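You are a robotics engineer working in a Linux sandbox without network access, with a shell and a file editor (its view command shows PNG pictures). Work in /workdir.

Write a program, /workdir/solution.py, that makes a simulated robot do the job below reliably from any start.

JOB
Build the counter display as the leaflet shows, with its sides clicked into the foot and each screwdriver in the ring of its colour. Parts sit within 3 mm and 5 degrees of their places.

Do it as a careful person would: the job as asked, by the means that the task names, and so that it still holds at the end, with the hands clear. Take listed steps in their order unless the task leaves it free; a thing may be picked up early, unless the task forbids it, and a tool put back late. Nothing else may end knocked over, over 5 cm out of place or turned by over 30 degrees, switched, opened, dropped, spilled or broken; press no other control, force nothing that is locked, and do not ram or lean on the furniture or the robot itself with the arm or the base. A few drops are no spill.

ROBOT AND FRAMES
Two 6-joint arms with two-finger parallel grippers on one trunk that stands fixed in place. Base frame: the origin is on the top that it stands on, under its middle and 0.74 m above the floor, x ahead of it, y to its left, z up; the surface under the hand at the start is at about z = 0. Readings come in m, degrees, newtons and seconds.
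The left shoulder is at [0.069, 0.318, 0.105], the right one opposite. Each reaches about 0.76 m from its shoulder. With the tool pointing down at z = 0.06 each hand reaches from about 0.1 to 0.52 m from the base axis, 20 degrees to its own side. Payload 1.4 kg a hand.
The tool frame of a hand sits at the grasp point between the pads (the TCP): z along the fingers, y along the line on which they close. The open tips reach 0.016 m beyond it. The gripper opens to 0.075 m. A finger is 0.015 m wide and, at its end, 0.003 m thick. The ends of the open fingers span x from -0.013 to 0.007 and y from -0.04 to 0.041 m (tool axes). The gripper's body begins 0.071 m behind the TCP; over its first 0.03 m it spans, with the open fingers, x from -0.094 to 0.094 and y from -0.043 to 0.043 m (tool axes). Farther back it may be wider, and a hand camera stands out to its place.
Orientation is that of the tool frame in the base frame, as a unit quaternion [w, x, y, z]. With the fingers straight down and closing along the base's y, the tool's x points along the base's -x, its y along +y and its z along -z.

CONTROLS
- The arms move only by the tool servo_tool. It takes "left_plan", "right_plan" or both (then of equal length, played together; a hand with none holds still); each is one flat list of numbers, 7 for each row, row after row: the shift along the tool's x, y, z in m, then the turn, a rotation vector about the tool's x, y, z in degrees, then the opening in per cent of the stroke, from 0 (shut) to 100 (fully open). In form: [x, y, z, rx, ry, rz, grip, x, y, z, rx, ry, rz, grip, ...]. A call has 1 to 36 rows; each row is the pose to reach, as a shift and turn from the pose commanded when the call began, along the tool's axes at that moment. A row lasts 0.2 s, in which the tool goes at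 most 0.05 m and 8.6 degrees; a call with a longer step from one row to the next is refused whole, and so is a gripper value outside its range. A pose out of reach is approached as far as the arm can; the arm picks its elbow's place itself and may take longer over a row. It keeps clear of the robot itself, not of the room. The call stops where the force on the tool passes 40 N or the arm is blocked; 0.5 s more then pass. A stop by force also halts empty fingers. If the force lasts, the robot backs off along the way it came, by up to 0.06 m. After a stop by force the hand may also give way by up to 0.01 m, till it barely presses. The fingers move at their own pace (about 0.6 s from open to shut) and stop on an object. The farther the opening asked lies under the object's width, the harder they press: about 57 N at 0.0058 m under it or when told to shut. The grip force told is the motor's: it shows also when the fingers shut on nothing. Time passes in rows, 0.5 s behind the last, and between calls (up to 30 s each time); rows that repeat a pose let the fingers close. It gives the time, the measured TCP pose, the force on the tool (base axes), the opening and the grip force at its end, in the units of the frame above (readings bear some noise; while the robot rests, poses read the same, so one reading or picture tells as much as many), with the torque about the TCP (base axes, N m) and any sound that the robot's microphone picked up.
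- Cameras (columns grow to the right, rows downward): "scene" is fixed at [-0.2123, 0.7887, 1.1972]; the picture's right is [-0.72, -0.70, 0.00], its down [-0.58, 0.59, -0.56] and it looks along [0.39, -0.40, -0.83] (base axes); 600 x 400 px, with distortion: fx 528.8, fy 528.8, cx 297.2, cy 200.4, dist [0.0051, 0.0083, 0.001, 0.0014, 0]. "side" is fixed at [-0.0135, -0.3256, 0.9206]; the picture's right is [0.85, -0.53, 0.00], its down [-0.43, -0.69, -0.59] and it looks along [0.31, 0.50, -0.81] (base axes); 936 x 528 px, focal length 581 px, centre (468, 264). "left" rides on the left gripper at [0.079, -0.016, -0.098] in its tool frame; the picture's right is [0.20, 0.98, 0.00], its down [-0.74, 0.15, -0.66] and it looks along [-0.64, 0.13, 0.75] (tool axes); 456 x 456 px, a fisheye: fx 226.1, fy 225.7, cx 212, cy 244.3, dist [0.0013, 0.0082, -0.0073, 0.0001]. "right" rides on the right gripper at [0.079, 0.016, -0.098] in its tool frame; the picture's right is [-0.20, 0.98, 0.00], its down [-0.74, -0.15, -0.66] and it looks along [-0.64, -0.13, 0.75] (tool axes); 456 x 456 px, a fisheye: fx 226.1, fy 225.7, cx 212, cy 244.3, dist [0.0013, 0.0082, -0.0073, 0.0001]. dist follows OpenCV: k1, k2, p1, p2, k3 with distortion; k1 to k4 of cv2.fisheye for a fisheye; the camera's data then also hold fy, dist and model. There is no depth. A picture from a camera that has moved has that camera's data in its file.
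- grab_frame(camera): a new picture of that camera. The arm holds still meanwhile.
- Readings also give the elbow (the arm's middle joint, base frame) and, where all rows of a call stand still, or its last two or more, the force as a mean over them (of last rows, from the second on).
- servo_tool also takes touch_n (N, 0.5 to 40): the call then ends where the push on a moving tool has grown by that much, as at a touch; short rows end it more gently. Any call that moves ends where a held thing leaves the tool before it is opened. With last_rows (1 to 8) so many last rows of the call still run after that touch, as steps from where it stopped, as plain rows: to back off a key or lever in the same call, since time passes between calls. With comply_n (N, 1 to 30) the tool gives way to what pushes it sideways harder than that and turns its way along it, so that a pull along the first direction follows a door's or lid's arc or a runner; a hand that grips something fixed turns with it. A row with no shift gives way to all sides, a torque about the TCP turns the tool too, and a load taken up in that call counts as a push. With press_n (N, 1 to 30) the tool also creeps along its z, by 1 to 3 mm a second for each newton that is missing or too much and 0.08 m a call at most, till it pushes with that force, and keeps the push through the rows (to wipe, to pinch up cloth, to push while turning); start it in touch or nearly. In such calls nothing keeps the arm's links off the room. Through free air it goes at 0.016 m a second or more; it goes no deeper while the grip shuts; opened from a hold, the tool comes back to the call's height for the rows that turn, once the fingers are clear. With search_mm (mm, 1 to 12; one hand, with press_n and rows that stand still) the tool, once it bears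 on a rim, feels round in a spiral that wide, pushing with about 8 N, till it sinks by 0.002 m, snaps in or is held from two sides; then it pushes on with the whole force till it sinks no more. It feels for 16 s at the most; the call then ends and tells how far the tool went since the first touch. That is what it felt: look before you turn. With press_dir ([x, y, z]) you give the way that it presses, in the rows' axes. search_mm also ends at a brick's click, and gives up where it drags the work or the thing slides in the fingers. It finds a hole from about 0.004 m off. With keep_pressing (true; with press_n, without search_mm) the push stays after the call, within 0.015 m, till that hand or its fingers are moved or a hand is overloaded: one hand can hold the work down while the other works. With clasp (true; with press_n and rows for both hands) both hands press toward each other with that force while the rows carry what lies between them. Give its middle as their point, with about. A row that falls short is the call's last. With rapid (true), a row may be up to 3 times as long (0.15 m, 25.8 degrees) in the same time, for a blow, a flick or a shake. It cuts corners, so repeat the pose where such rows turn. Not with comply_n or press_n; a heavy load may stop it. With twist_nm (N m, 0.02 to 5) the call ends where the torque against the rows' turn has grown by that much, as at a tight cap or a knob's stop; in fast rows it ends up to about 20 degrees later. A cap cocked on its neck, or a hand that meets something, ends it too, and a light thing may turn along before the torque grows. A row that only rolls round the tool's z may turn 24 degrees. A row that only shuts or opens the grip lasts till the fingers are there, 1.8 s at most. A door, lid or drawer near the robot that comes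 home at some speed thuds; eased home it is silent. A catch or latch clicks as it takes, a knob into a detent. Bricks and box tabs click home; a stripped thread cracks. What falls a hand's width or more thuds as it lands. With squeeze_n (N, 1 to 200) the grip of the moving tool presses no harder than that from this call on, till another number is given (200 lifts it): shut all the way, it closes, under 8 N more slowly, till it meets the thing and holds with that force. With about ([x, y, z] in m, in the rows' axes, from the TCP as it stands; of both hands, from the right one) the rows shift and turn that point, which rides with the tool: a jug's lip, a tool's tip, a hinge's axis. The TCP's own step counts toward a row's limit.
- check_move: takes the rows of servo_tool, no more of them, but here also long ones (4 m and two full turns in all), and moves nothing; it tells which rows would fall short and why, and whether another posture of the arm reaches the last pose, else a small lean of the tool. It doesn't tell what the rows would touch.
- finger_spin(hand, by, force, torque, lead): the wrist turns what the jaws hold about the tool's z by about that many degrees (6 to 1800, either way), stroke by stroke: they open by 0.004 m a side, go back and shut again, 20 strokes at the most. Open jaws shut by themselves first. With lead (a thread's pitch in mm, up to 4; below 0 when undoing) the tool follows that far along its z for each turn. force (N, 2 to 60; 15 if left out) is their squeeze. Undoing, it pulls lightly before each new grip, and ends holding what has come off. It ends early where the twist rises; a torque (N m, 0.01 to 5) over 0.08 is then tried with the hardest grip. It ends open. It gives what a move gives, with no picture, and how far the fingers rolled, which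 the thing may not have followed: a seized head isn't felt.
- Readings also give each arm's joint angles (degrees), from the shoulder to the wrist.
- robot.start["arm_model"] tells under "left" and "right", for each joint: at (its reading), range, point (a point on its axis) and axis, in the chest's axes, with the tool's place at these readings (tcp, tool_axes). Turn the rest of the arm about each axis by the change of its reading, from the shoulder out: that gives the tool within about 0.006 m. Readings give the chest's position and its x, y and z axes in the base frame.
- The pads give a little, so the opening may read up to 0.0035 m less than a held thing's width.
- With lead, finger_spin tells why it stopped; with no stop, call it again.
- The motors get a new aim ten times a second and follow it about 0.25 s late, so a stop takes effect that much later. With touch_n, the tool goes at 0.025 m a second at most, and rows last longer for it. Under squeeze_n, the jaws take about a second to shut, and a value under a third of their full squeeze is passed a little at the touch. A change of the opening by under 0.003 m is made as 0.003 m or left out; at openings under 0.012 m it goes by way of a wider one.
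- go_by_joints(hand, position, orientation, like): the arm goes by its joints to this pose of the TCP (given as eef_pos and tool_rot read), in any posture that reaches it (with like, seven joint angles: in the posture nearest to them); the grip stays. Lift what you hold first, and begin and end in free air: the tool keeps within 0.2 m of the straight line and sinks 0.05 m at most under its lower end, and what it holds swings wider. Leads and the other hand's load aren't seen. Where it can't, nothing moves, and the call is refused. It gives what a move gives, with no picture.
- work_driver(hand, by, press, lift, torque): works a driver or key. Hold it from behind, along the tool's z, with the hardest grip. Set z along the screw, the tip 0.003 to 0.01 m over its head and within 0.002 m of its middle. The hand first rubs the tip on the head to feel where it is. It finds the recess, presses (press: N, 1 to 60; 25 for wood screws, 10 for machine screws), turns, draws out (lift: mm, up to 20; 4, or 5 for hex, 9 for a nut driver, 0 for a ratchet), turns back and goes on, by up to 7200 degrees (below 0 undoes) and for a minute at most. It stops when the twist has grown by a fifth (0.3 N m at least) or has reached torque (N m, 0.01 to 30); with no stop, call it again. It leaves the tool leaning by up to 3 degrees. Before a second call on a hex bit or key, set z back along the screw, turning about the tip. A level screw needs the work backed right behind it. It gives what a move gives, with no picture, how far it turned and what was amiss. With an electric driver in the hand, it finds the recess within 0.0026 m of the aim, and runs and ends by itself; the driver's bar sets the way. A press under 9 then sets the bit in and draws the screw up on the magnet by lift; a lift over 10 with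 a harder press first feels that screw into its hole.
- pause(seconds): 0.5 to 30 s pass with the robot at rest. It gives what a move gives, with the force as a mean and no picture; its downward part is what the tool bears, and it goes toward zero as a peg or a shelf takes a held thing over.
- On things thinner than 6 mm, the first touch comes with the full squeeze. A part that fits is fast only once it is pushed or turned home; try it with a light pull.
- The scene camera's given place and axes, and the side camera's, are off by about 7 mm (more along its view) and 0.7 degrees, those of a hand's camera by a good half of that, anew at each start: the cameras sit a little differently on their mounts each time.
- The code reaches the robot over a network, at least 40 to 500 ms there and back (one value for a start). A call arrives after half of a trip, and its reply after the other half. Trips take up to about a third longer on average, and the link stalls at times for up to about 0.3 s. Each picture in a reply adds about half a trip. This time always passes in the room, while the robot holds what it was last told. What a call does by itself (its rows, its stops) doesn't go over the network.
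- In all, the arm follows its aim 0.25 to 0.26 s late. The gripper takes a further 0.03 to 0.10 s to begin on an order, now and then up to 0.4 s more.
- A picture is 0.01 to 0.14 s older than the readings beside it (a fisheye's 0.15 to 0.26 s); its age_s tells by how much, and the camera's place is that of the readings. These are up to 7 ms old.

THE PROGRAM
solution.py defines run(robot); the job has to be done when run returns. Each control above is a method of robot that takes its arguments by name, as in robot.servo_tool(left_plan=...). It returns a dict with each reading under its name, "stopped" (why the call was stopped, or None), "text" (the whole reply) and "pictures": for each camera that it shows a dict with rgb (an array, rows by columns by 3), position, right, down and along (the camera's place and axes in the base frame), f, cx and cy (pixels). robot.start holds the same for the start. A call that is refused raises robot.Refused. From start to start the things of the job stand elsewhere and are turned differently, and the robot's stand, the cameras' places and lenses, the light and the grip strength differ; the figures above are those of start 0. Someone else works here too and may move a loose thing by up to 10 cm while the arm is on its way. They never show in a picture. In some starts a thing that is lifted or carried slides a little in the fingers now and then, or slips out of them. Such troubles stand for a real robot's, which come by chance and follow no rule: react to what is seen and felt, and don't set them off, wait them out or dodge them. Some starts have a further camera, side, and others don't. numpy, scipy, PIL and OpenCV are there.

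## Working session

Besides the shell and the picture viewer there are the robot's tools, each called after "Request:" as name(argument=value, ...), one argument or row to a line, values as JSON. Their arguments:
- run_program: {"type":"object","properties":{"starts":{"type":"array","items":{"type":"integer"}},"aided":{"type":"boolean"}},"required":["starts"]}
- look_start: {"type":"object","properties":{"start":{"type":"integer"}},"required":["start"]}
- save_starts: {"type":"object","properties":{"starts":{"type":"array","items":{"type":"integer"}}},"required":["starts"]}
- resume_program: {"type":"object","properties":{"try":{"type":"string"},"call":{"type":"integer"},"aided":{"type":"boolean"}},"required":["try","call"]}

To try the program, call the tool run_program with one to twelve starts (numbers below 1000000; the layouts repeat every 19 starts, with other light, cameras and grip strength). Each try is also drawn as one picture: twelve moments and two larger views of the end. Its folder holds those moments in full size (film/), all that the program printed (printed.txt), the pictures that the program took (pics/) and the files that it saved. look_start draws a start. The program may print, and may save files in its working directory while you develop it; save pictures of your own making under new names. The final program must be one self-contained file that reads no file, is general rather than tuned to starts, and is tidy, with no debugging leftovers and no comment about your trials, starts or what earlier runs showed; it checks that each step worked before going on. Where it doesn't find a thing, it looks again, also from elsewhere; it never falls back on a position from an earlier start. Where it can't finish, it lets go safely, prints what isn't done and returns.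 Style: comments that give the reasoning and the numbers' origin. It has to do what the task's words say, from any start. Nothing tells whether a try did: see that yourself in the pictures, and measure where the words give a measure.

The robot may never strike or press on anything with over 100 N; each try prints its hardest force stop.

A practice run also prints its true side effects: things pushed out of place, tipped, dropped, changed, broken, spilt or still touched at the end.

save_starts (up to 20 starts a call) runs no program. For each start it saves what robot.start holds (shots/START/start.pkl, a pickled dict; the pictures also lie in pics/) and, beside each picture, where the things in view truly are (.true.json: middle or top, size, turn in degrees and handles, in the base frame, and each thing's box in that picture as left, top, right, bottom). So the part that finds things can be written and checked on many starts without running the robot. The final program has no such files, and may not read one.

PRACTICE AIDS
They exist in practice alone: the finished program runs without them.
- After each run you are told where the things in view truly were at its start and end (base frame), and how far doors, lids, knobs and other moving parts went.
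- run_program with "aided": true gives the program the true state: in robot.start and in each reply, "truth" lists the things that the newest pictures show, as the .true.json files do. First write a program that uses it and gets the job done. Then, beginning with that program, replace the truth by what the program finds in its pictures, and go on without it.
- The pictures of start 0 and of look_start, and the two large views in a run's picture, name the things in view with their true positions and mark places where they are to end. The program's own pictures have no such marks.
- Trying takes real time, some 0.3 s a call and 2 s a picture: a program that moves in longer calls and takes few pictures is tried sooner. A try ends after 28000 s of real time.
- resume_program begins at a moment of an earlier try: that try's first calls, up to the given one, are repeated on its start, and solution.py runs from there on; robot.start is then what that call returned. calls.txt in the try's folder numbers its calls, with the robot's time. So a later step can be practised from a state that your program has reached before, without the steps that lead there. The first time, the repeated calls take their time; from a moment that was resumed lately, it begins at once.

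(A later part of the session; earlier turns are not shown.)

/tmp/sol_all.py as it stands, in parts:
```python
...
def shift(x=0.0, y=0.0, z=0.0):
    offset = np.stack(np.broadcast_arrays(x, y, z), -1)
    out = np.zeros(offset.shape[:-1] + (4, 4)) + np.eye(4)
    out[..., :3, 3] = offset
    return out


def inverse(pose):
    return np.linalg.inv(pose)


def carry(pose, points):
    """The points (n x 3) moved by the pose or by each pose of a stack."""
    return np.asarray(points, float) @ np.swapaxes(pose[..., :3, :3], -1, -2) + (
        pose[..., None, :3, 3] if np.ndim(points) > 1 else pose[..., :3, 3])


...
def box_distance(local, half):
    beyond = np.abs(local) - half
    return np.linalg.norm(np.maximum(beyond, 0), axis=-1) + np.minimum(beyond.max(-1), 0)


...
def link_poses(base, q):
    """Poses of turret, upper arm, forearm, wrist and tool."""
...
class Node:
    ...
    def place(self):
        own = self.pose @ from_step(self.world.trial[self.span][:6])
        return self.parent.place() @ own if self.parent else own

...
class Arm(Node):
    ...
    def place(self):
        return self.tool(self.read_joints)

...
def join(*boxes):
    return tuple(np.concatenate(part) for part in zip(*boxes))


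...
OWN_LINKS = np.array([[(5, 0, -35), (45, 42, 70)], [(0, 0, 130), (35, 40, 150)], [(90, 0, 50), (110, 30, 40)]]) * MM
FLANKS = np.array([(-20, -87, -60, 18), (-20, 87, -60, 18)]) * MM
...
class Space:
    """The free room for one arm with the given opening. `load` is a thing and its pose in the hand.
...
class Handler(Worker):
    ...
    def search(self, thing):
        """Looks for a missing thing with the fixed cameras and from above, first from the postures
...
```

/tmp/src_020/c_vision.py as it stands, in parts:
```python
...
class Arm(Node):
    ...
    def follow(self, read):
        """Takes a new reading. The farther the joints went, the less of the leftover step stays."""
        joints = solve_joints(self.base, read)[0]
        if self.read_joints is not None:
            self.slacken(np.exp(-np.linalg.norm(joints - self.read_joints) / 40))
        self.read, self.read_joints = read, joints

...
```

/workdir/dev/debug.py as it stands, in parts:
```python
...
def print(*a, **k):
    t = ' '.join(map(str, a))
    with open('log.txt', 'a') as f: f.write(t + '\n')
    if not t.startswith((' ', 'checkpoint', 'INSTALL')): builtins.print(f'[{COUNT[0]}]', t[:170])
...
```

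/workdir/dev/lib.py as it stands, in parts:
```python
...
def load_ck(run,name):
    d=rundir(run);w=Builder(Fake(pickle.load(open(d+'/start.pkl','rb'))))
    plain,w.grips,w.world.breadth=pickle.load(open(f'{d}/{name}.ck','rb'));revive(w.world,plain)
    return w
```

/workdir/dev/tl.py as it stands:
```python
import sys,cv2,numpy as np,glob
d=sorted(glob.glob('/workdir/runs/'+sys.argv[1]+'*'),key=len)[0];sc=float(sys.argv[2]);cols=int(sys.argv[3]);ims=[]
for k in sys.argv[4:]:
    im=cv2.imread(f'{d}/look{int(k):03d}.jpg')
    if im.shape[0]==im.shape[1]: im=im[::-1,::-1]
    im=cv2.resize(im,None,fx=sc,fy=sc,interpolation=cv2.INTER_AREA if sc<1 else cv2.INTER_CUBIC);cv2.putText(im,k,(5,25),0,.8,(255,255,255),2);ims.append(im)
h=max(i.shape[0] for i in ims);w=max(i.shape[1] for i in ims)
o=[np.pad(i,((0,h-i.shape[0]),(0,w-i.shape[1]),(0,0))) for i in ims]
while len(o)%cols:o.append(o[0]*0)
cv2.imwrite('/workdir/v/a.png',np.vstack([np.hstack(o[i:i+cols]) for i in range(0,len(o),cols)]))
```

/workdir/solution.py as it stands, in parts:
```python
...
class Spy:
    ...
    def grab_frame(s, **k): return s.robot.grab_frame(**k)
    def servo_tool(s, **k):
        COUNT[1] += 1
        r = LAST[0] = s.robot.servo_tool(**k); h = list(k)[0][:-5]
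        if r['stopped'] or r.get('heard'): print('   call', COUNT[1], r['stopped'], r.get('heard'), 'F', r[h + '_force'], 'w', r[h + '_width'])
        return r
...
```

View /workdir/v/a.png

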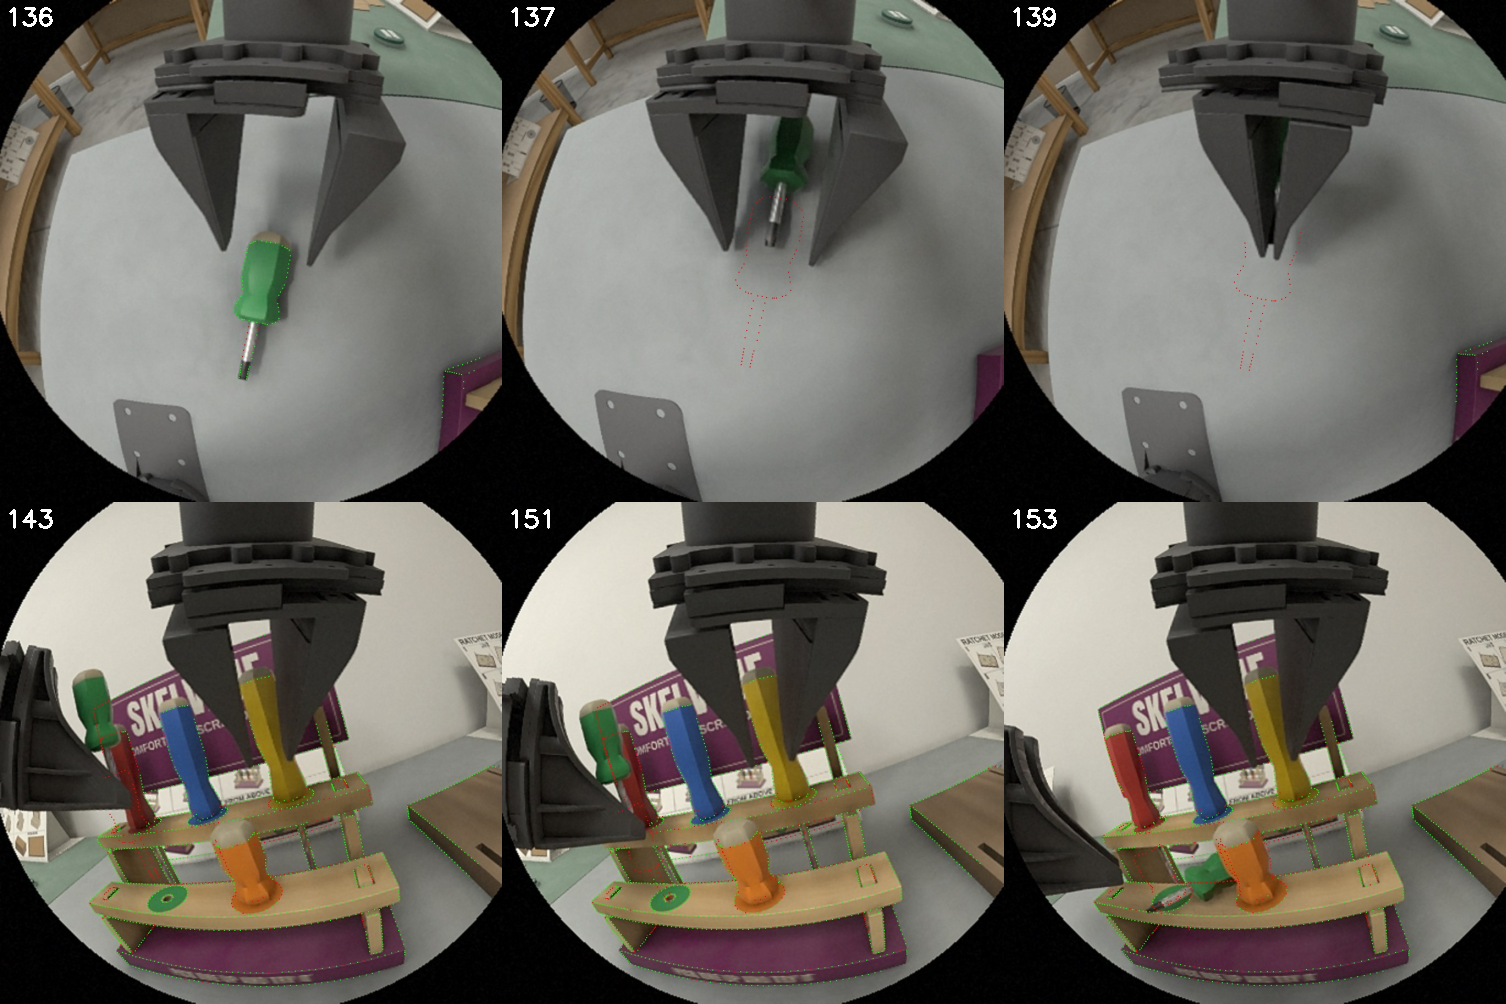

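```bash
cd /workdir; cat > dev/s1.py <<'E'
import re,glob,collections,numpy as np
last=collections.defaultdict(list);own=collections.defaultdict(list);both=collections.defaultdict(list);wid=collections.defaultdict(list)
for f in sorted(glob.glob('runs/03[0-9]_start*/log.txt')):
    L=open(f).read().split('\n');part=None
    def sup(l):
        m=re.search(r' %s:([\d.]+)/(\d+)'%part,l); return (float(m[1]),int(m[2])) if m else (-1,0)
    for i,l in enumerate(L):
        m=re.match(r' PICK (\w+)',l)
        if m: part=m[1]
        if l.startswith('   clamp') and part:
            j=i-1
            while not L[j].startswith('  look'): j-=1
            last[part].append((sup(L[j])[0],f[5:16]));wid[part].append(float(l.split()[2]))
        if l.startswith('     in hand') and part:
            j=i-1;S={}
            while L[j].startswith(('  look','     refit','     found')):
                if L[j].startswith('  look'):
                    S.setdefault(L[j].split()[2],sup(L[j])[0])
                    t=L[j].split()[4]
                j-=1
            if not S: continue
            (both if L[i+1].startswith('     seen') else own)[part].append((max(S.values()),f[5:16]))
for n,d in (('last',last),('own',own),('both',both)):
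    print(n)
    for p,v in d.items(): print('  ',p,len(v),' '.join('%.2f(%s)'%(a,b.replace('_start','/')) for a,b in sorted(v)[:6]))
for p,v in wid.items(): print(p,sorted(v)[:4],sorted(v)[-2:])
E
python3 dev/s1.py; for s in 55 56 59 61; do echo "== $s"; grep -v "^  look\|bear\|     in hand\|checkpoint\|seen\|found" runs/038_start$s/log.txt | grep -B4 -A3 "^install" | cut -c1-130; done
```

```text
last
   first 34 0.78(030/11) 0.81(032/25) 0.84(032/28) 0.87(032/50) 0.88(032/26) 0.88(032/43)
   second 34 0.72(032/28) 0.78(038/52) 0.79(032/26) 0.83(038/57) 0.88(030/11) 0.88(032/43)
   three 43 0.93(038/56) 0.94(031/14) 0.94(038/52) 0.95(032/29) 0.95(032/43) 0.95(038/51)
   two 41 0.88(032/29) 0.90(030/11) 0.90(030/31) 0.93(037/50) 0.94(032/28) 0.94(038/53)
   sign 66 0.33(038/57) 0.35(032/43) 0.41(038/52) 0.41(038/60) 0.49(038/58) 0.52(032/25)
   yellow 39 0.40(032/42) 0.40(038/62) 0.41(032/43) 0.43(032/29) 0.46(031/14) 0.47(038/52)
   blue 38 0.51(032/17) 0.55(038/60) 0.56(032/22) 0.57(032/43) 0.58(038/62) 0.60(030/11)
   red 41 0.49(030/11) 0.50(037/50) 0.51(038/51) 0.51(038/57) 0.53(030/27) 0.53(032/28)
   orange 51 0.47(032/20) 0.47(038/61) 0.49(030/21) 0.51(032/25) 0.51(032/28) 0.51(032/29)
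   green 38 0.00(038/53) 0.56(038/61) 0.59(030/21) 0.62(032/16) 0.64(038/54) 0.66(031/14)
own
   first 34 0.60(038/55) 0.64(032/25) 0.76(032/43) 0.80(032/29) 0.80(038/60) 0.81(038/62)
   second 34 0.71(032/25) 0.79(030/21) 0.85(030/15) 0.87(038/51) 0.87(038/60) 0.88(038/59)
   three 45 0.85(038/52) 0.91(030/31) 0.91(038/53) 0.93(037/50) 0.94(030/24) 0.94(031/14)
   two 46 0.86(030/31) 0.90(032/50) 0.92(030/37) 0.92(032/29) 0.92(038/53) 0.93(030/15)
   sign 98 0.43(038/52) 0.46(038/60) 0.53(030/11) 0.59(030/27) 0.61(038/57) 0.62(030/11)
   yellow 42 0.48(031/14) 0.49(030/21) 0.49(038/52) 0.50(030/15) 0.55(038/61) 0.56(030/37)
   blue 42 0.51(032/29) 0.53(032/17) 0.53(032/26) 0.54(030/13) 0.56(032/43) 0.57(030/37)
   red 46 0.48(030/11) 0.51(030/27) 0.51(037/50) 0.52(030/27) 0.52(038/51) 0.55(032/28)
   orange 67 0.49(038/59) 0.54(030/21) 0.55(032/20) 0.56(032/25) 0.57(038/54) 0.57(038/61)
   green 43 0.00(038/53) 0.64(038/56) 0.70(030/21) 0.70(038/61) 0.70(038/61) 0.71(030/27)
both
   first 121 0.46(038/55) 0.57(038/55) 0.63(038/55) 0.89(032/26) 0.91(032/26) 0.91(038/60)
   second 118 0.89(032/28) 0.90(032/43) 0.91(032/29) 0.91(038/52) 0.91(038/60) 0.92(032/22)
   three 116 0.85(038/52) 0.89(038/52) 0.90(030/37) 0.90(030/37) 0.90(032/25) 0.90(038/56)
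   two 107 0.85(032/20) 0.87(032/17) 0.87(037/50) 0.87(038/59) 0.88(030/11) 0.88(030/31)
   sign 188 0.70(032/22) 0.72(032/25) 0.73(032/22) 0.74(032/22) 0.75(032/25) 0.76(031/14)
   yellow 104 0.62(032/43) 0.62(032/43) 0.63(032/43) 0.71(032/50) 0.72(030/37) 0.72(032/22)
   blue 134 0.63(032/29) 0.63(032/29) 0.68(032/29) 0.70(032/19) 0.70(032/26) 0.72(038/52)
   red 109 0.73(032/17) 0.76(030/31) 0.76(032/28) 0.76(038/54) 0.76(038/54) 0.76(038/56)
   orange 100 0.55(031/14) 0.59(038/54) 0.60(031/14) 0.61(038/52) 0.63(032/26) 0.65(030/37)
   green 106 0.12(038/53) 0.14(038/53) 0.16(038/53) 0.48(038/54) 0.50(038/54) 0.52(032/42)
first [0.0082, 0.0083, 0.0083, 0.0083] [0.0086, 0.0086]
second [0.0082, 0.0083, 0.0083, 0.0083] [0.0086, 0.0086]
three [0.0391, 0.0391, 0.0391, 0.0391] [0.0396, 0.0397]
two [0.039, 0.039, 0.0391, 0.0391] [0.0395, 0.0395]
sign [0.0042, 0.0042, 0.0042, 0.0042] [0.0045, 0.0046]
yellow [0.0265, 0.0268, 0.0269, 0.0269] [0.0281, 0.0282]
blue [0.0268, 0.0269, 0.027, 0.027] [0.0281, 0.0281]
red [0.0269, 0.0269, 0.0269, 0.027] [0.0281, 0.0281]
orange [0.0242, 0.0243, 0.0266, 0.0267] [0.0278, 0.0278]
green [0.0046, 0.0243, 0.027, 0.0275] [0.0278, 0.0279]
== 55
 PICK first side left at [ 3.  0. 80.] z [ 0.57  0.   -0.82] x [-0.82  0.   -0.57]
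   clamp w 0.0083 [ 0.9  0.  -0.2  0.   0.1  0. ]
     refit first side 0.59
     refit first side 0.53
install: the left arm was held up
INSTALL first side t 167.2 call 55
     refit first side 0.32
install: the left arm was held up
INSTALL first side t 215.5 call 72
     refit first side 0.62
   call 111 None snap F [0.7, -1.2, 13.3] w 0.0083
== 56
     confirm [-0.7  0.1  0.9] rot [0.4 0.  0.6]
 DONE second side [ 0. -0. -0.] rot [-0. -0. -0.]
INSTALL three-hole rail t 618.0 call 261
 PICK three-hole rail left at [ 0. 15. 20.] z [ 0.   -0.64 -0.77] x [-0.    0.77 -0.64]
install: the left arm was held up
INSTALL three-hole rail t 642.6 call 272
 PICK three-hole rail left at [ 0.  0. 20.] z [ 0.   -0.64 -0.77] x [-0.    0.77 -0.64]
install: the left arm was held up
INSTALL three-hole rail t 656.1 call 282
 PICK three-hole rail left at [ 0. 15. 20.] z [ 0.   -0.64 -0.77] x [-0.    0.77 -0.64]
install: the left arm was held up
INSTALL three-hole rail t 664.1 call 287
 PICK three-hole rail left at [ 0. 30. 20.] z [ 0.   -0.5  -0.87] x [-0.    0.87 -0.5 ]
install: the left arm was held up
INSTALL three-hole rail t 672.6 call 292
 PICK three-hole rail left at [ 0.  0. 20.] z [ 0.   -0.64 -0.77] x [-0.    0.77 -0.64]
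install: the left arm was held up
INSTALL three-hole rail t 681.2 call 297
 PICK three-hole rail right at [ 0. 75. 20.] z [-0.   -0.17 -0.98] x [-0.   -0.98  0.17]
   clamp w 0.0396 [-0.2  0.  -1.1  0.  -0.2 -0. ]
== 59
 PICK sign left at [  0. -10.  78.] z [ 0.   -0.34 -0.94] x [-0.    0.94 -0.34]
   clamp w 0.0043 [ 0.2  0.  -0.4 -0.   0.   0. ]
 MEET [-29. -20.  97.  59.   7.  80.] at [  0. -90.  58.] z [0. 1. 0.] x [ 0.  0. -1.]
   clamp w 0.0044 [ 0.2  0.  -0.3 -0.   0.  -0. ]
install: the sign jams
INSTALL sign t 765.0 call 384
     confirm [ 0.1  0.5 -0.2 -0.1  0.5 -0.3] rot [-0.  -1.1  0.1]
 DONE sign [-0.   0.5  0.  -0.   0.5  0. ] rot [ 0. -0. -0.]
== 61
INSTALL red driver t 836.8 call 355
 PICK red driver left at [ 7.  0. 59.] z [-0.89  0.   -0.45] x [-0.45  0.    0.89]
   clamp w 0.0278 [-0.6  0.  -1.4  0.  -0.   0. ]
   call 374 stopped in row 10 (left hand): the held thing left the tool; the commanded pose is now the measured one None F [-1.2, 
install: the left arm was stopped: stopped in row 10 (left hand): the held thing left the tool; the commanded pose is now the meas
INSTALL red driver t 892.2 call 377
 SEARCH red driver
 PICK red driver left at [ 5.  0. 55.] z [-1.  0. -0.] x [-0.  0.  1.]
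--
 LAY orange driver [0.15 0.45 0.01]
 PICK orange driver left at [ 7.  0. 35.] z [-0.84  0.   -0.54] x [ 0.54 -0.   -0.84]
   clamp w 0.0278 [ 0.4  0.  -0.   0.  -0.1 -0. ]
   call 476 stopped in row 6 (left hand): the held thing left the tool; the commanded pose is now the measured one None F [1.0, 0.
install: the left arm was stopped: stopped in row 6 (left hand): the held thing left the tool; the commanded pose is now the measu
INSTALL orange driver t 1120.5 call 479
 SEARCH orange driver
 PICK orange driver left at [ 7.  0. 35.] z [-0.89  0.   -0.45] x [ 0.45 -0.   -0.89]
```

```bash
cd /workdir; f() { sed 's/leaflet:[^ ]* //' | cut -c1-170; }; n=$(grep -n "INSTALL first" runs/038_start55/log.txt | head -1 | cut -d: -f1); sed -n "$n,+36p" runs/038_start55/log.txt | f; echo; n=$(grep -n "INSTALL three" runs/038_start56/log.txt | head -1 | cut -d: -f1); sed -n "$n,+26p" runs/038_start56/log.txt | f; grep -A13 "^   foot" runs/038_start56/log.txt | cut -c1-150 | tail -4; grep -A13 "^   foot" runs/038_start55/log.txt | cut -c1-150 | tail -2
```

```text
INSTALL first side t 103.6 call 32
 PICK first side left at [ 3.  0. 80.] z [ 0.57  0.   -0.82] x [-0.82  0.   -0.57]
  look 14 left c35 t116 [ 1.4  4.2  0.4 -0.2 -0.1 -0.6] foot:0.96/175 rest:0.95/61 sign:0.89/64 first:0.88/126 second:0.95/193 three:0.82/116 two:0.93/23 yellow:0.70/38 b
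  look 15 left c38 t121 [ 0.  -0.8 -1.4 -0.1 -0.3  0.1] foot:0.88/186 rest:0.98/45 sign:0.74/55 first:0.95/141 second:0.97/185 three:0.79/124 yellow:0.61/27 blue:0.86/20 
  look 16 left c40 t126 [-0.7  0.6 -0.   0.  -0.  -0.2] foot:0.82/187 rest:1.00/20 sign:0.81/19 first:0.95/137 second:0.89/174 three:0.78/130 yellow:0.72/18 blue:0.92/12 
   clamp w 0.0083 [ 0.9  0.  -0.2  0.   0.1  0. ]
  look 17 left c44 t132 [-0.1 -0.4  0.  -0.1 -0.   0.2] first:0.41/98 foot:0.91/190 rest:1.00/21 sign:0.66/44 second:0.95/223 three:0.81/132 yellow:0.51/21 blue:0.88/13 r
     refit first side 0.59
  look 18 left c44 t132 [-0.2  0.   0.1  0.  -0.   0. ] foot:0.91/190 rest:1.00/24 sign:0.66/44 first:0.60/89 second:0.95/223 three:0.82/132 yellow:0.49/21 blue:0.87/13 r
     in hand w 0.0083 [-1.5  0.1  5.2 -0.4 -1.6 -1.2]
checkpoint first_above call 48 time 153.9
  look 19 left c49 t154 [ 0.8 -0.1 -0.4 -0.  -0.1 -0.1] rest:0.00/11 foot:0.83/118 first:0.57/89 three:0.93/188 yellow:0.93/85 blue:0.89/63 red:0.83/73
  look 20 right c50 t154 [-1.4 -0.1 -3.6 -0.5 -0.2 -0.3] first:0.42/135 green:0.37/21 foot:0.70/115 three:0.99/52 two:0.93/167 yellow:0.61/48 blue:0.83/31 red:0.46/45
     refit first side 0.53
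  look 21 right c50 t154 [ 0.1  0.1 -0.3 -0.   0.   0. ] first:0.43/130 green:0.37/22 foot:0.69/115 three:0.99/52 two:0.93/167 yellow:0.61/48 blue:0.83/31 red:0.48/45
     in hand w 0.0083 [-1.3  0.3  5.   0.1 -0.8 -1.7]
     seen [-1.9 -1.  40.9] rot [-1.   0.4  0.2]
install: the left arm was held up
INSTALL first side t 167.2 call 55
checkpoint first_above call 64 time 200.2
  look 22 left c65 t200 [ 0.3  0.2 -0.  -0.1 -0.1  0. ] rest:0.00/10 foot:0.80/115 first:0.46/90 three:0.92/186 yellow:0.92/87 blue:0.88/63 red:0.76/74
  look 23 right c66 t200 [ 0.2 -0.8 -1.  -0.1 -0.1  0.1] first:0.14/148 orange:0.27/8 green:0.31/20 foot:0.77/119 three:1.00/35 two:0.92/184 yellow:0.64/42 blue:0.96/18 r
     refit first side 0.32
  look 24 right c66 t200 [ 0.2  0.1 -0.4  0.  -0.   0. ] first:0.17/147 orange:0.32/8 green:0.31/20 foot:0.77/119 three:1.00/35 two:0.92/184 yellow:0.63/41 blue:0.96/18 r
     in hand w 0.0083 [-0.4  1.   5.2 -0.3 -2.2 -2. ]
     seen [ 3.6 -0.8 36.4] rot [-0.3 -1.8  0.3]
install: the left arm was held up
INSTALL first side t 215.5 call 72
checkpoint first_above call 78 time 243.9
  look 25 left c79 t244 [ 0.8  0.  -0.1  0.   0.1 -0.1] rest:0.00/11 foot:0.80/110 first:0.47/90 three:0.93/194 yellow:0.92/86 blue:0.87/63 red:0.92/73
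  look 26 right c80 t244 [ 0.1 -1.2  0.1 -0.   0.1  0.1] first:0.07/138 green:0.29/24 yellow:0.43/45 foot:0.91/118 three:0.99/117 two:0.98/47 blue:0.88/29 red:0.57/42
     refit first side 0.62
  look 27 right c80 t244 [ 0.1 -0.  -0.5  0.  -0.   0. ] green:0.38/17 foot:0.92/118 first:0.63/151 three:0.99/117 two:0.97/47 yellow:0.48/40 blue:0.78/35 red:0.59/40
     in hand w 0.0083 [13.9  1.7  9.4 -0.4 15.7  0.4]
     seen [-39.6   5.2  35.8] rot [ 1.8 17.4 -1.6]
  look 28 left c84 t254 [ 0.1 -1.  -0.5 -0.1 -0.1  0.1] foot:0.93/67 first:0.75/124 three:0.89/165 yellow:0.97/66 blue:0.83/51 red:0.76/62
  look 29 right c85 t254 [ 0.1  0.1 -0.4 -0.  -0.  -0.1] foot:0.91/86 first:0.96/129 three:0.98/117 two:0.98/48 yellow:0.62/31 blue:0.96/19 red:0.68/19 green:0.46/17

INSTALL three-hole rail t 618.0 call 261
 PICK three-hole rail left at [ 0. 15. 20.] z [ 0.   -0.64 -0.77] x [-0.    0.77 -0.64]
  look 68 left c265 t632 [ 1.4  0.1 -0.3 -0.2 -0.1  0. ] foot:0.69/29 rest:0.86/54 sign:1.00/32 second:0.86/59 three:0.97/208 two:0.98/81
  look 69 left c267 t635 [-0.2  0.1  0.4  0.   0.   0.2] foot:0.73/15 rest:0.90/64 sign:0.98/31 three:0.94/197 two:0.97/65
install: the left arm was held up
INSTALL three-hole rail t 642.6 call 272
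 PICK three-hole rail left at [ 0.  0. 20.] z [ 0.   -0.64 -0.77] x [-0.    0.77 -0.64]
  look 70 left c275 t646 [-1.7 -0.2  0.9  0.  -0.2 -0. ] foot:0.81/21 rest:0.90/74 sign:1.00/34 second:0.86/22 three:0.98/221 two:1.00/70
  look 71 left c278 t650 [ 2.2  0.3 -0.4 -0.1  0.1  0.1] rest:0.90/63 sign:0.98/33 three:0.95/206 two:0.97/38
install: the left arm was held up
INSTALL three-hole rail t 656.1 call 282
 PICK three-hole rail left at [ 0. 15. 20.] z [ 0.   -0.64 -0.77] x [-0.    0.77 -0.64]
install: the left arm was held up
INSTALL three-hole rail t 664.1 call 287
 PICK three-hole rail left at [ 0. 30. 20.] z [ 0.   -0.5  -0.87] x [-0.    0.87 -0.5 ]
install: the left arm was held up
INSTALL three-hole rail t 672.6 call 292
 PICK three-hole rail left at [ 0.  0. 20.] z [ 0.   -0.64 -0.77] x [-0.    0.77 -0.64]
install: the left arm was held up
INSTALL three-hole rail t 681.2 call 297
 PICK three-hole rail right at [ 0. 75. 20.] z [-0.   -0.17 -0.98] x [-0.   -0.98  0.17]
  look 72 right c304 t708 [ 0.  -0.1  0.9 -0.   0.1  0.2] foot:0.71/65 rest:0.98/73 second:0.95/50 three:0.98/220 two:0.94/93
  look 73 right c307 t712 [ 0.1 -0.   0.4  0.1  0.2 -0.1] foot:0.87/24 rest:0.98/67 second:1.00/17 three:1.00/208 two:0.97/77
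  look 74 right c309 t715 [-0.  -0.4  0.1  0.  -0.  -0. ] foot:0.90/19 rest:0.99/62 second:1.00/13 three:0.99/191 two:0.99/76
   clamp w 0.0396 [-0.2  0.  -1.1  0.  -0.2 -0. ]
  look 75 right c316 t724 [-0.2  0.6  0.3  0.1  0.   0.2] foot:0.71/32 rest:0.99/67 second:0.90/18 three:1.00/173 two:0.97/97
     in hand w 0.0396 [-0.4 -0.1 -1.1  0.3 -0.2  0.1]
   red [377. 212.  13.] 7 [0.2 3.5 3.4 0.3 0.2 1. ]
   orange [158. 274.  12.] -68 [0.3 3.4 3.8 1.1 0.5 1.6]
   green [134. 130.  13.] -107 [0.3 3.4 3.2 0.4 0.4 1.4]
   left [ 0.55  0.56 -0.21  0.12  0.71 -3.01  0.    0.07  0.06  0.76  0.56  0.58] [ 1.36  0.3   2.54  0.34 -1.03  0.07]
   green [223. 266.  12.] -94 [0.2 3.8 3.2 0.4 0.4 1.6]
   left [-0.08 -0.03 -0.21  0.3   0.31  2.09  0.    0.12  0.07  0.61  0.41  0.58] [ 0.96  0.01  0.7  -0.01 -0.4  -0.  ]
```

```bash
cd /workdir; python3 dev/tl.py 038_start55 0.55 3 16 18 19 21 24 27; cp v/a.png v/b.png; python3 dev/tl.py 038_start56 0.55 3 68 69 71; ls runs/038_start56/film; sed -n 265,300p runs/038_start56/calls.txt | cut -c1-150 | head -12
```

```text
00_0s.png
01_38s.png
02_110s.png
03_167s.png
04_236s.png
05_378s.png
06_525s.png
07_817s.png
08_967s.png
09_1139s.png
10_1405s.png
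11_1630s.png
265 631.7 s grab_frame
266 634.7 s servo_tool
267 634.8 s grab_frame
268 636.7 s servo_tool
269 638.1 s servo_tool
270 639.3 s servo_tool
271 641.3 s servo_tool
272 642.6 s servo_tool
273 644.6 s servo_tool
274 646.0 s servo_tool
275 646.1 s grab_frame
276 649.1 s servo_tool
```

View /workdir/v/b.png

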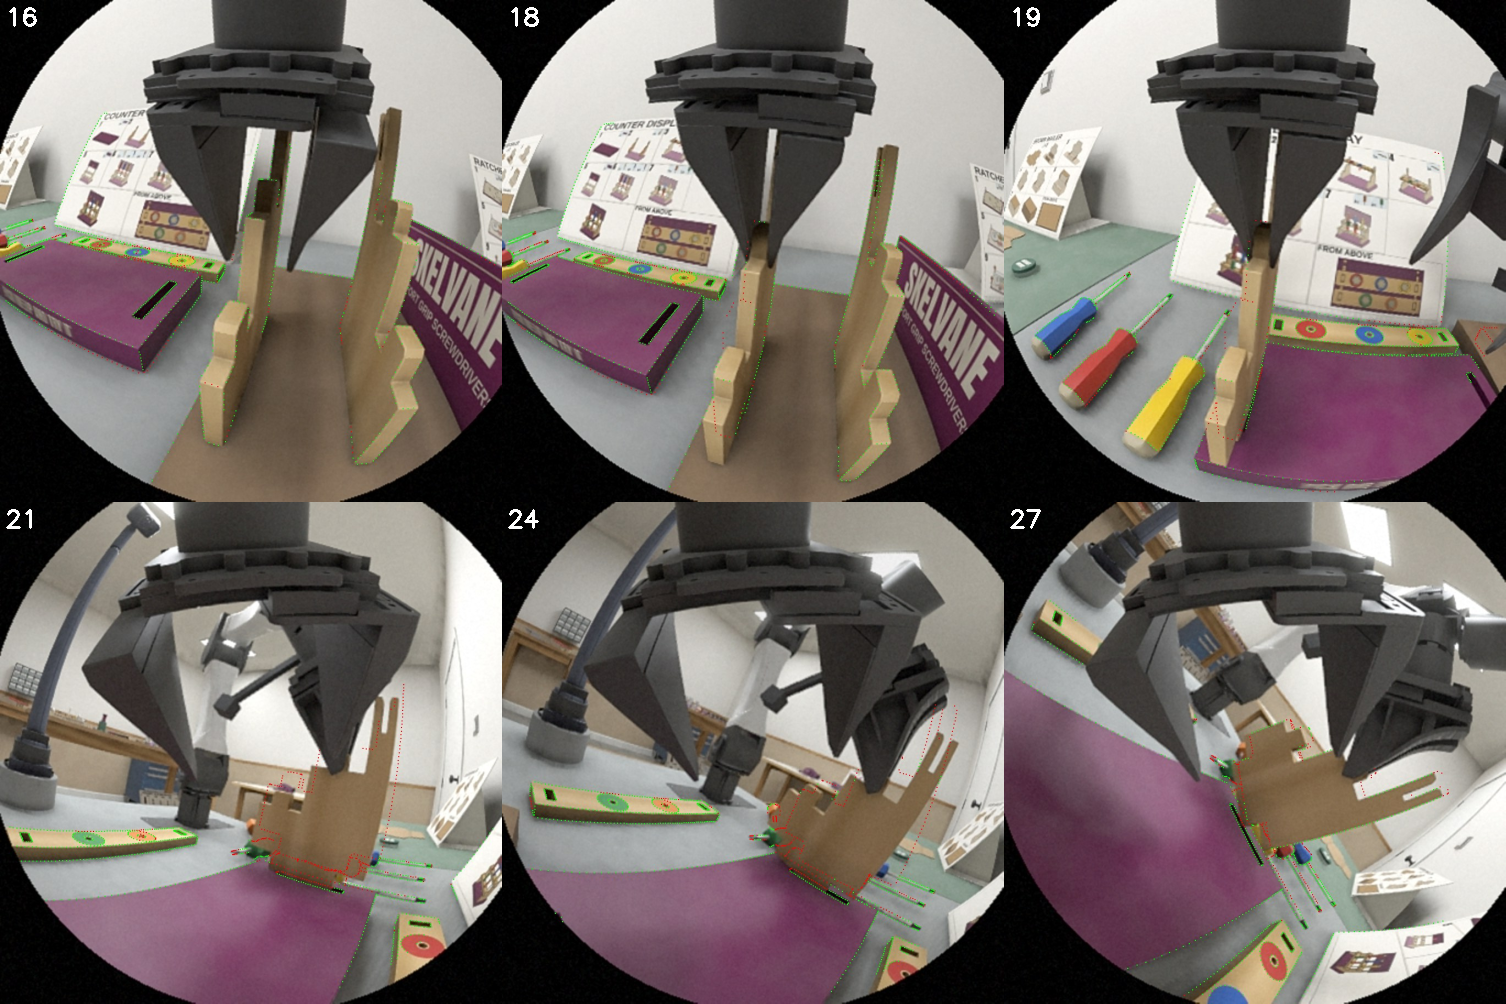

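View /workdir/v/a.png

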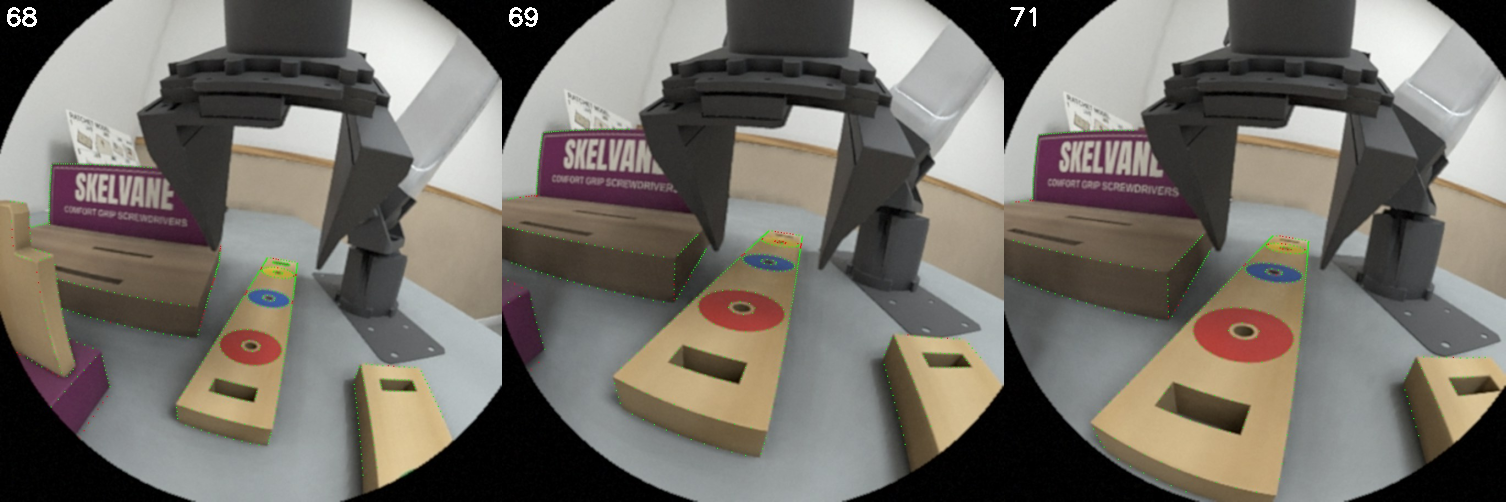

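```bash
cd /workdir; grep -n "proof" src/b_shapes.py | cut -c1-170; cat > /tmp/probe.py <<'E'
import numpy as np
def run(robot):
    s=robot.start
    print(s['text'][:900])
    for d in (0.01,0.02,0.03):
        print(robot.check_move(left_plan=[0,0,d,0,0,0,77])['text'][:500])
    r=robot.servo_tool(left_plan=[0,0,0.008,0,0,0,77, 0,0,0.016,0,0,0,77, 0,0,0.022,0,0,0,77, 0,0,0.022,0,0,0,77])
    print(r['text'][:900])
    robot.grab_frame(camera='scene')
    try: robot.grab_frame(camera='side')
    except Exception as e: print(e)
E
cp /tmp/probe.py solution.py
```

```text
21:        self.proof = 0.7                 # the share of its edges that a picture must bear out
216:    shape.proof = 0.45   # it hardly stands out from the wall
```

Request:
resume_program(
  try="038_start56",
  call=266,
)

```text
start 56: the program ran to its end; ended at 637 s after 6 calls; force stops 0; side effects: none; picture: runs/039_start56/film.png
truly, at the start (base frame, m): display foot middle [0.345, -0.036, 0.013], turned 91.0 degrees; display sign middle [0.356, -0.389, 0.06], turned -1.0 degrees; green stubby screwdriver middle [0.137, 0.144, 0.013], turned -17.0 degrees; orange stubby screwdriver middle [0.154, 0.285, 0.013], turned 22.0 degrees; two-hole rail middle [0.144, -0.062, 0.007], turned 72.0 degrees; red screwdriver middle [0.374, 0.214, 0.013], turned 97.0 degrees; blue screwdriver middle [0.411, 0.297, 0.013], turned 106.0 degrees; yellow screwdriver middle [0.366, 0.147, 0.013], turned 93.0 degrees; three-hole rail middle [0.476, -0.019, 0.007], turned -84.0 degrees; stepped display side middle [0.318, -0.248, 0.101], turned -91.0 degrees; stepped display side middle [0.317, -0.318, 0.101], turned -91.0 degrees; slotted panel rest middle [0.357, -0.319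, 0.013], turned -91.0 degrees; yellow selector cam middle [0.265, -0.473, 0.029], turned -20.0 degrees; green grease tin middle [0.395, 0.52, 0.008], turned -90.0 degrees; yellow bit holder carton middle [0.245, 0.51, 0.008], turned 5.0 degrees; clear model cover middle [0.425, -0.57, 0.012], turned -90.0 degrees
truly, at the end (base frame, m): display foot middle [0.335, -0.047, 0.013], turned -96.0 degrees; display sign middle [0.356, -0.389, 0.06], turned -1.0 degrees; green stubby screwdriver middle [0.137, 0.144, 0.013], turned -17.0 degrees; orange stubby screwdriver middle [0.154, 0.285, 0.013], turned 22.0 degrees; two-hole rail middle [0.144, -0.062, 0.007], turned 72.0 degrees; red screwdriver middle [0.374, 0.214, 0.013], turned 97.0 degrees; blue screwdriver middle [0.411, 0.297, 0.013], turned 106.0 degrees; yellow screwdriver middle [0.366, 0.147, 0.013], turned 93.0 degrees; three-hole rail middle [0.168, -0.277, 0.007], turned -105.0 degrees; stepped display side middle [0.346, 0.062, 0.102], turned -96.0 degrees; stepped display side middle [0.324, -0.157, 0.102], turned -96.0 degrees; slotted panel rest middle [0.357, -0.319, 0.013], turned -91.0 degrees; yellow selector cam middle [0.265, -0.473, 0.029], turned -20.0 degrees; toothed ratchet wheel middle [0.275, -0.56, 0.025], turned -90.0 degrees; wide bronze bush middle [0.27, -0.65, 0.005], turned -90.0 degrees; clear model cover middle [0.425, -0.57, 0.012], turned -90.0 degrees
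truly, parts that move: brown mailer right inner wall turns from 90 (shut) to 0 (open) degrees: -0 at the start, -0 to -0 on the way, -0 at the end; brown mailer right wall top turns from 90 (shut) to 0 (open) degrees: -0 at the start, -0 to -0 on the way, -0 at the end; brown mailer right front ear turns from 90 (shut) to 0 (open) degrees: -0 at the start, -0 to -0 on the way, -0 at the end; brown mailer right outer wall turns from 90 (shut) to 0 (open) degrees: -0 at the start, -0 to -0 on the way, -0 at the end
time: 634.7
left_eef_pos: [0.1713, -0.2538, 0.0493]
left_tool_rot: [0.22, 0.757, 0.55, -0.276]
left_force: [0.6, 3.0, 0.2]
left_mean force: [-0.76, 4.07, -0.11]
left_moment: [0.01, 0.05, -0.06]
left_width: 0.0581
left_grasp_force: 0.1
left_joint angles: [74.9, 43.5, 0.0, 68.0, 31.3, 70.4, -26.5]
left_elbow: [0.1129, 0.1051, 0.2962]
right_eef_pos: [0.2351, -0.4774, 0.2873]
right_tool_rot: [0.426, 0.344, 0.819, -0.172]
right_force: [0.8, -0.5, 1.0]
right_mean force: [0.54, 0.22, 0.61]
right_moment: [-0.01, -0.01, -0.02]
right_width: 0.0224
right_grasp_force: 0.1
right_joint angles: [-46.2, -34.9, 0.0, 104.9, 55.3, 88.8, 0.0]
right_elbow: [-0.0311, -0.2051, 0.3221]
left joints allow a turn about the tool's z of: [90.0, -150.0]
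chest position: [-0.0002, 0.0001, 0.1051]
chest axes: [[1.0, 0.0, 0.0], [0.0, 1.0, 0.0], [0.0, 0.0, 1.0]]
every row is in reach
left hand would fall short: row 1 (row 1: the arm would meet the other arm; short by 0.006 m and 0.0 degrees; no clear posture reaches the last pose from here; it does with the tool turned by [-13.0, -4.0, 7.0] degrees about the base axes)
left hand would fall short: row 1 (row 1: the arm would meet the other arm; short by 0.016 m and 0.0 degrees; no clear posture reaches the last pose from here; it does with the tool turned by [-14.0, 4.0, -1.0] degrees about the base axes)
time: 636.3
left_eef_pos: [0.1701, -0.2643, 0.0393]
left_tool_rot: [0.223, 0.757, 0.549, -0.276]
left_force: [2.8, -8.3, 0.5]
left_moment: [0.08, 0.04, -0.06]
left_width: 0.0581
left_grasp_force: 0.1
left_joint angles: [75.3, 46.2, 0.0, 65.9, 30.3, 70.7, -26.1]
left_elbow: [0.1131, 0.0961, 0.2879]
left hand out of reach, approached as far as the arm can: row 3 (row 3: the arm would meet the other arm; short by 0.008 m and 0.0 degrees)
right_eef_pos: [0.2351, -0.4774, 0.2873]
right_tool_rot: [0.426, 0.344, 0.819, -0.172]
right_force: [1.3, 1.1, 0.9]
right_moment: [0.01, 0.02, -0.05]
right_width: 0.0224
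right_grasp_force: 0.0
right_joint angles: [-46.2, -34.9, 0.0, 104.9, 55.3, 88.8, 0.0]
right_elbow: [-0.0311, -0.2051, 0.3221]
left joints allow a turn about the tool's z of: [90.0, -140.0]
chest position: [-0.0002, 0.0001, 0.1051]
chest axes: [[1.0, 0.0, 0.0], [0.0, 1.0, 0.0], [0.0, 0.0, 1
```

```bash
cd /workdir; dev/build.sh dev/x0.py; cd dev; cat > t71.py <<'E'
from lib import *
w=load_ck('038_start56','second')
L,R=w.arms['left'],w.arms['right']
def P(p,q): 
    o=shift(*p);o[:3,:3]=Rotation.from_quat([*q[1:],q[0]]).as_matrix();return o
R.follow(P([0.2351, -0.4774, 0.2873],[0.426, 0.344, 0.819, -0.172]))
for p in ([0.1713, -0.2538, 0.0493],[0.1701, -0.2643, 0.0393]):
    L.follow(P(p,[0.223, 0.757, 0.549, -0.276]));L.width=.058
    sp=Space(w.world,L,.058)
    print(L.read_joints, L.place()[:3,3])
    for nm,tool,links in (('true',L.place(),R.links(R.read_joints)),('read',L.read,link_poses(R.base,R.read_joints))):
        hand=np.vstack([sp.spheres[-1],FLANKS])
        for link,(mid,half) in zip(links,OWN_LINKS):
            d=box_distance(carry(inverse(link)@tool,hand[:,:3])-mid,half)-hand[:,3]
            print(nm,d.min().round(4),(hand[d.argmin()]*1e3).round(),(carry(tool,hand[d.argmin(),:3])*1e3).round())
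E
python3 t71.py; grep -n -A42 "^def arm_boxes" ../src/b_shapes.py
```

```text
[-74.88  43.25  68.65  30.64  19.51  26.55] [ 0.17 -0.24  0.04]
true 0.0245 [-83. -40. -63.  11.] [ 125. -256.  140.]
true 0.0265 [-83. -40. -63.  11.] [ 125. -256.  140.]
true 0.1985 [ -44.    0. -160.   30.] [ 187. -178.  189.]
read 0.022 [-83. -40. -63.  11.] [ 124. -260.  150.]
read 0.0224 [-83. -40. -63.  11.] [ 124. -260.  150.]
read 0.1945 [ -44.    0. -160.   30.] [ 188. -182.  198.]
[-75.32  46.24  65.76  30.42  19.24  26.18] [ 0.17 -0.25  0.03]
true 0.017 [-83. -40. -63.  11.] [ 124. -267.  130.]
true 0.019 [-83. -40. -63.  11.] [ 124. -267.  130.]
true 0.2035 [ -44.    0. -160.   30.] [ 186. -188.  179.]
read 0.0123 [-83. -40. -63.  11.] [ 122. -271.  140.]
read 0.0143 [-83. -40. -63.  11.] [ 122. -271.  140.]
read 0.1987 [ -44.    0. -160.   30.] [ 187. -193.  188.]
240:def arm_boxes(width):
241-    """What hides things from a camera: boxes round each link of link_poses."""
242-    turret, upper, fore, wrist, tool = [Shape() for _ in range(5)]
243-    turret.box((-45, -45, -105), (55, 45, 35))
244-    upper.box((-38, -45, -30), (38, 45, 300))
245-    fore.box((-35, -40, -35), (275, 40, 95))
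246-    wrist.box((-35, -35, -105), (105, 35, 35))
247-    tool.box((-95, -57, -92), (8, 57, -60))
248-    tool.box((-95, -32, -210), (-10, 32, -92))
249-    for side in (-1, 1):
250-        for back, thick, low, high in [(-18, 6, 0, 16), (-32, 9, -15, 0), (-46, 16, -30, -15),
251-                                       (-60, 22, -45, -30), (-88, 28, -62, -45)]:
252-            tool.box((back, side * width / MM / 2, low), (8.5, side * (width / MM / 2 + thick), high))
253-    return [link.boxes for link in (turret, upper, fore, wrist, tool)]
254-
255-
256-def arm_spheres(width):
257-    """Spheres (middle and radius, m) that fill the upper arm, forearm, wrist and hand."""
258-    upper = [(0, 0, z, 42) for z in (150, 210, 264)]
259-    fore = [(40, 0, 40, 38), *((x, 0, 60, 34) for x in (90, 130, 170, 210, 245))]
260-    wrist = [(0, 0, -40, 30), (0, 0, -74, 32), (45, 0, -74, 32), (75, 0, -74, 32)]
261-    hand = [(x, y, -82, 15) for x in (-80, -56, -32, -8) for y in (-30, -10, 10, 30)]
262-    hand += [(-44, 0, z, 30) for z in (-110, -135, -160)] + [(-80, 0, -103, 20)]
263-    hand += [(x, 0, -126, 13) for x in (0, 20, 40, 60)]
264-    for side in (-1, 1):
265-        for z, back, thick in [(13.5, -6, 4), (7, -12, 4.5), (0, -18, 5.2), (-8, -25, 6.6), (-17, -33, 9),
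266-                               (-27, -42, 13), (-39, -53, 18), (-52, -70, 23), (-63, -94, 22)]:
267-            hand += [(x, side * (width / MM + thick) / 2, z, thick / 2)
268-                     for x in np.linspace(back + thick / 2, 7.5 - thick / 2, 4)]
269-    return [np.array(spheres) * MM for spheres in (upper, fore, wrist, hand)]
```

```bash
cd /workdir; cat > dev/s2.py <<'E'
import re,glob,numpy as np
for f in sorted(glob.glob('runs/0[23][0-9]_start*/log.txt')):
    L=open(f).read().split('\n');prev=None;looks=[]
    for i,l in enumerate(L):
        m=re.match(r' PICK (\w+)',l)
        if m: part=m[1]
        m=re.match(r'  look (\d+) (\w+)',l)
        if m:
            s=re.search(r' %s:([\d.]+)/(\d+)'%globals().get('part','x'),l); looks.append(m[1]+m[2][0]+':'+(s[1] if s else '-'))
        if l.startswith(('   clamp','     in hand')) and '[' in l:
            v=np.array(l[l.index('[')+1:l.index(']')].split(),float)
            if l.startswith('     in') and prev is not None and (np.linalg.norm((v-prev)[:3])>3.5 or abs(v-prev)[4]>4): print(f[5:16],part,(v-prev).round(1),' '.join(looks[-4:]))
            prev=v;looks=[]
E
python3 dev/s2.py
```

```text
020_start0/ yellow [ 1.9  0.4 -6.  -3.  -1.1 -1.3] 168l:0.62 169r:0.41 170r:0.80
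020_start1/ sign [ 0.3 -0.4  3.8  0.1 -1.4  0.4] 105r:0.66 106l:1.00
023_start2/ two [ 4.7  0.   2.8 -0.1  2.8 -0.1] 78l:0.54 79r:0.92
023_start2/ orange [ 5.2  0.9  4.1 -4.1  2.7  0.2] 196r:0.55 197l:0.28 198l:0.63
024_start18 sign [ 3.1 -0.3  3.4  0.7  1.5 -0.9] 101r:0.70 102l:0.98
024_start2/ first [ 5.1 -0.3  9.6  1.3  1.2  1.5] 27l:0.52 28l:0.57 29r:0.48 30r:0.56
024_start2/ first [ 6.8  1.4 11.3 -2.  -0.1  0.3] 31l:0.71 32r:0.56 33r:0.97
024_start2/ green [-9.3  0.9  8.   1.8  5.  -1.4] 285l:0.36 286l:0.61 287r:0.17 288r:0.17
024_start2/ green [ 9.4  1.1 -8.9 -1.  -4.1  0.5] 289l:0.42 290l:0.44 291r:0.19 292r:0.78
024_start2/ green [-1.6 -5.5  0.1 -4.1  0.  -1. ] 349l:0.05 350l:0.05 351r:0.68 352r:0.82
024_start6/ orange [-2.9 -0.8  2.8 -3.7  4.1  2.9] 146l:0.44 147l:0.57 148r:0.53 149r:0.54
024_start7/ orange [ 0.7 -0.1 -1.9  0.  -7.8  0.4] 125l:0.49 126r:0.62 127r:0.66
024_start7/ orange [-1.   0.2  1.8  0.1  7.8  0. ] 128l:0.59 129r:0.33 130r:0.63
029_start23 sign [ 2.4  0.1 -2.6  0.2  0.3 -0.1] 71r:0.79 72l:0.99
030_start11 sign [ 2.3 -0.1  0.2 -0.4  4.6  0.8] 74r:0.53
030_start11 sign [ 6.9  0.1  4.6 -0.5 -0.6  0.8] 80l:0.62 81r:1.00
030_start11 yellow [-3.8 -0.3  2.1 -0.2  3.2 -0.6] 95r:0.66 96l:0.61 97l:0.62 98l:0.81
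030_start13 yellow [ 0.2  0.2 -3.5 -1.2 -1.3 -0.4] 93l:0.61 94r:0.87
030_start24 sign [-3.5 -0.4 -0.3 -0.1  0.2  0. ] 63r:0.86
030_start37 blue [ 2.6 -0.2  4.   0.1 -2.2  0.8] 146l:0.32 147l:0.30 148r:0.73
032_start19 first [ 1.2  0.1  4.2 -0.1  0.2  0.1] 18l:0.94 19r:0.94
032_start22 sign [ 9.1  0.2  1.9  0.1  0.3 -0.2] 71r:0.64 72l:0.73
032_start22 sign [ 4.7 -0.7  0.5  1.   2.1 -1.3] 75r:0.59 76l:0.70
032_start25 sign [-6.1  0.1 -2.2 -0.1  3.  -0.5] 115r:0.76 116l:0.74
032_start25 sign [ 7.2 -0.3 -0.2  0.1 -0.2 -0.2] 123r:0.60 124l:0.66 125l:0.99
032_start29 blue [-1.2  3.5  2.  -3.5 -0.9  2.1] 127l:0.44 128l:0.45 129r:0.52 130r:0.81
032_start42 sign [ 2.2  0.1 -3.9  0.1 -0.1  0.3] 71r:0.74 72l:0.99
032_start43 second [ 2.2  0.2  3.3 -0.3  1.1 -0.1] 30r:0.95 31l:0.90
032_start43 yellow [-2.2 -1.4  5.5  3.4  0.9  0.1] 85l:0.51 86r:0.66 87r:0.74
032_start43 yellow [ 1.6 -0.4  3.3 -2.1 -2.4 -1. ] 91l:0.56 92r:0.51 93r:0.62
032_start43 yellow [-1.5  0.9 -4.   3.4  2.3  1.2] 94l:0.62 95r:0.51 96r:0.57
032_start43 orange [ -0.1   0.2   8.5   1.2 -18.5   0.5] 138l:0.29 139l:0.66 140r:0.95
038_start54 sign [ 9.2 -0.3 -2.  -0.1  0.2 -0.3] 74r:0.71 75l:0.64 76l:0.98
038_start54 orange [ 1.6  0.2  0.   0.4 -8.7 -1.2] 141l:0.55 142r:0.62 143r:0.68
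038_start54 orange [-1.   0.  -0.5 -1.9  5.9  0.4] 144l:0.50 145r:0.55 146r:0.59
038_start55 first [-2.4  0.1  5.4 -0.4 -1.7 -1.2] 17l:0.41 18l:0.60
038_start55 first [14.3  0.7  4.2 -0.1 17.9  2.4] 25l:0.47 26r:0.07 27r:0.63
038_start55 first [ 5.3 -0.8  4.1  0.1  0.4  0. ] 28l:0.75 29r:0.96
038_start55 two [ 0.   0.   6.1  0.  -0.3 -0.1] 76l:0.99 77r:0.89
038_start56 two [ 0.8 -0.2  4.2 -0.4 -0.2  0.2] 99l:0.97 100r:0.94
038_start60 first [ 2.5 -0.5  6.5 -0.3 -0.1 -0.2] 17l:0.84 18r:0.91
038_start61 sign [ 2.6  0.3 -4.4  0.1  0.   0. ] 67r:0.77 68l:1.00
038_start61 blue [ 2.6  0.4  4.5  4.9 -2.5 -1. ] 106l:0.77 107r:0.64 108r:0.80
038_start62 second [ 3.   0.2  6.7  0.4  2.6 -0.4] 29r:0.89 30l:0.92
038_start62 sign [-3.9 -0.2 -1.8  0.  -0.6  0.2] 61r:0.87
```

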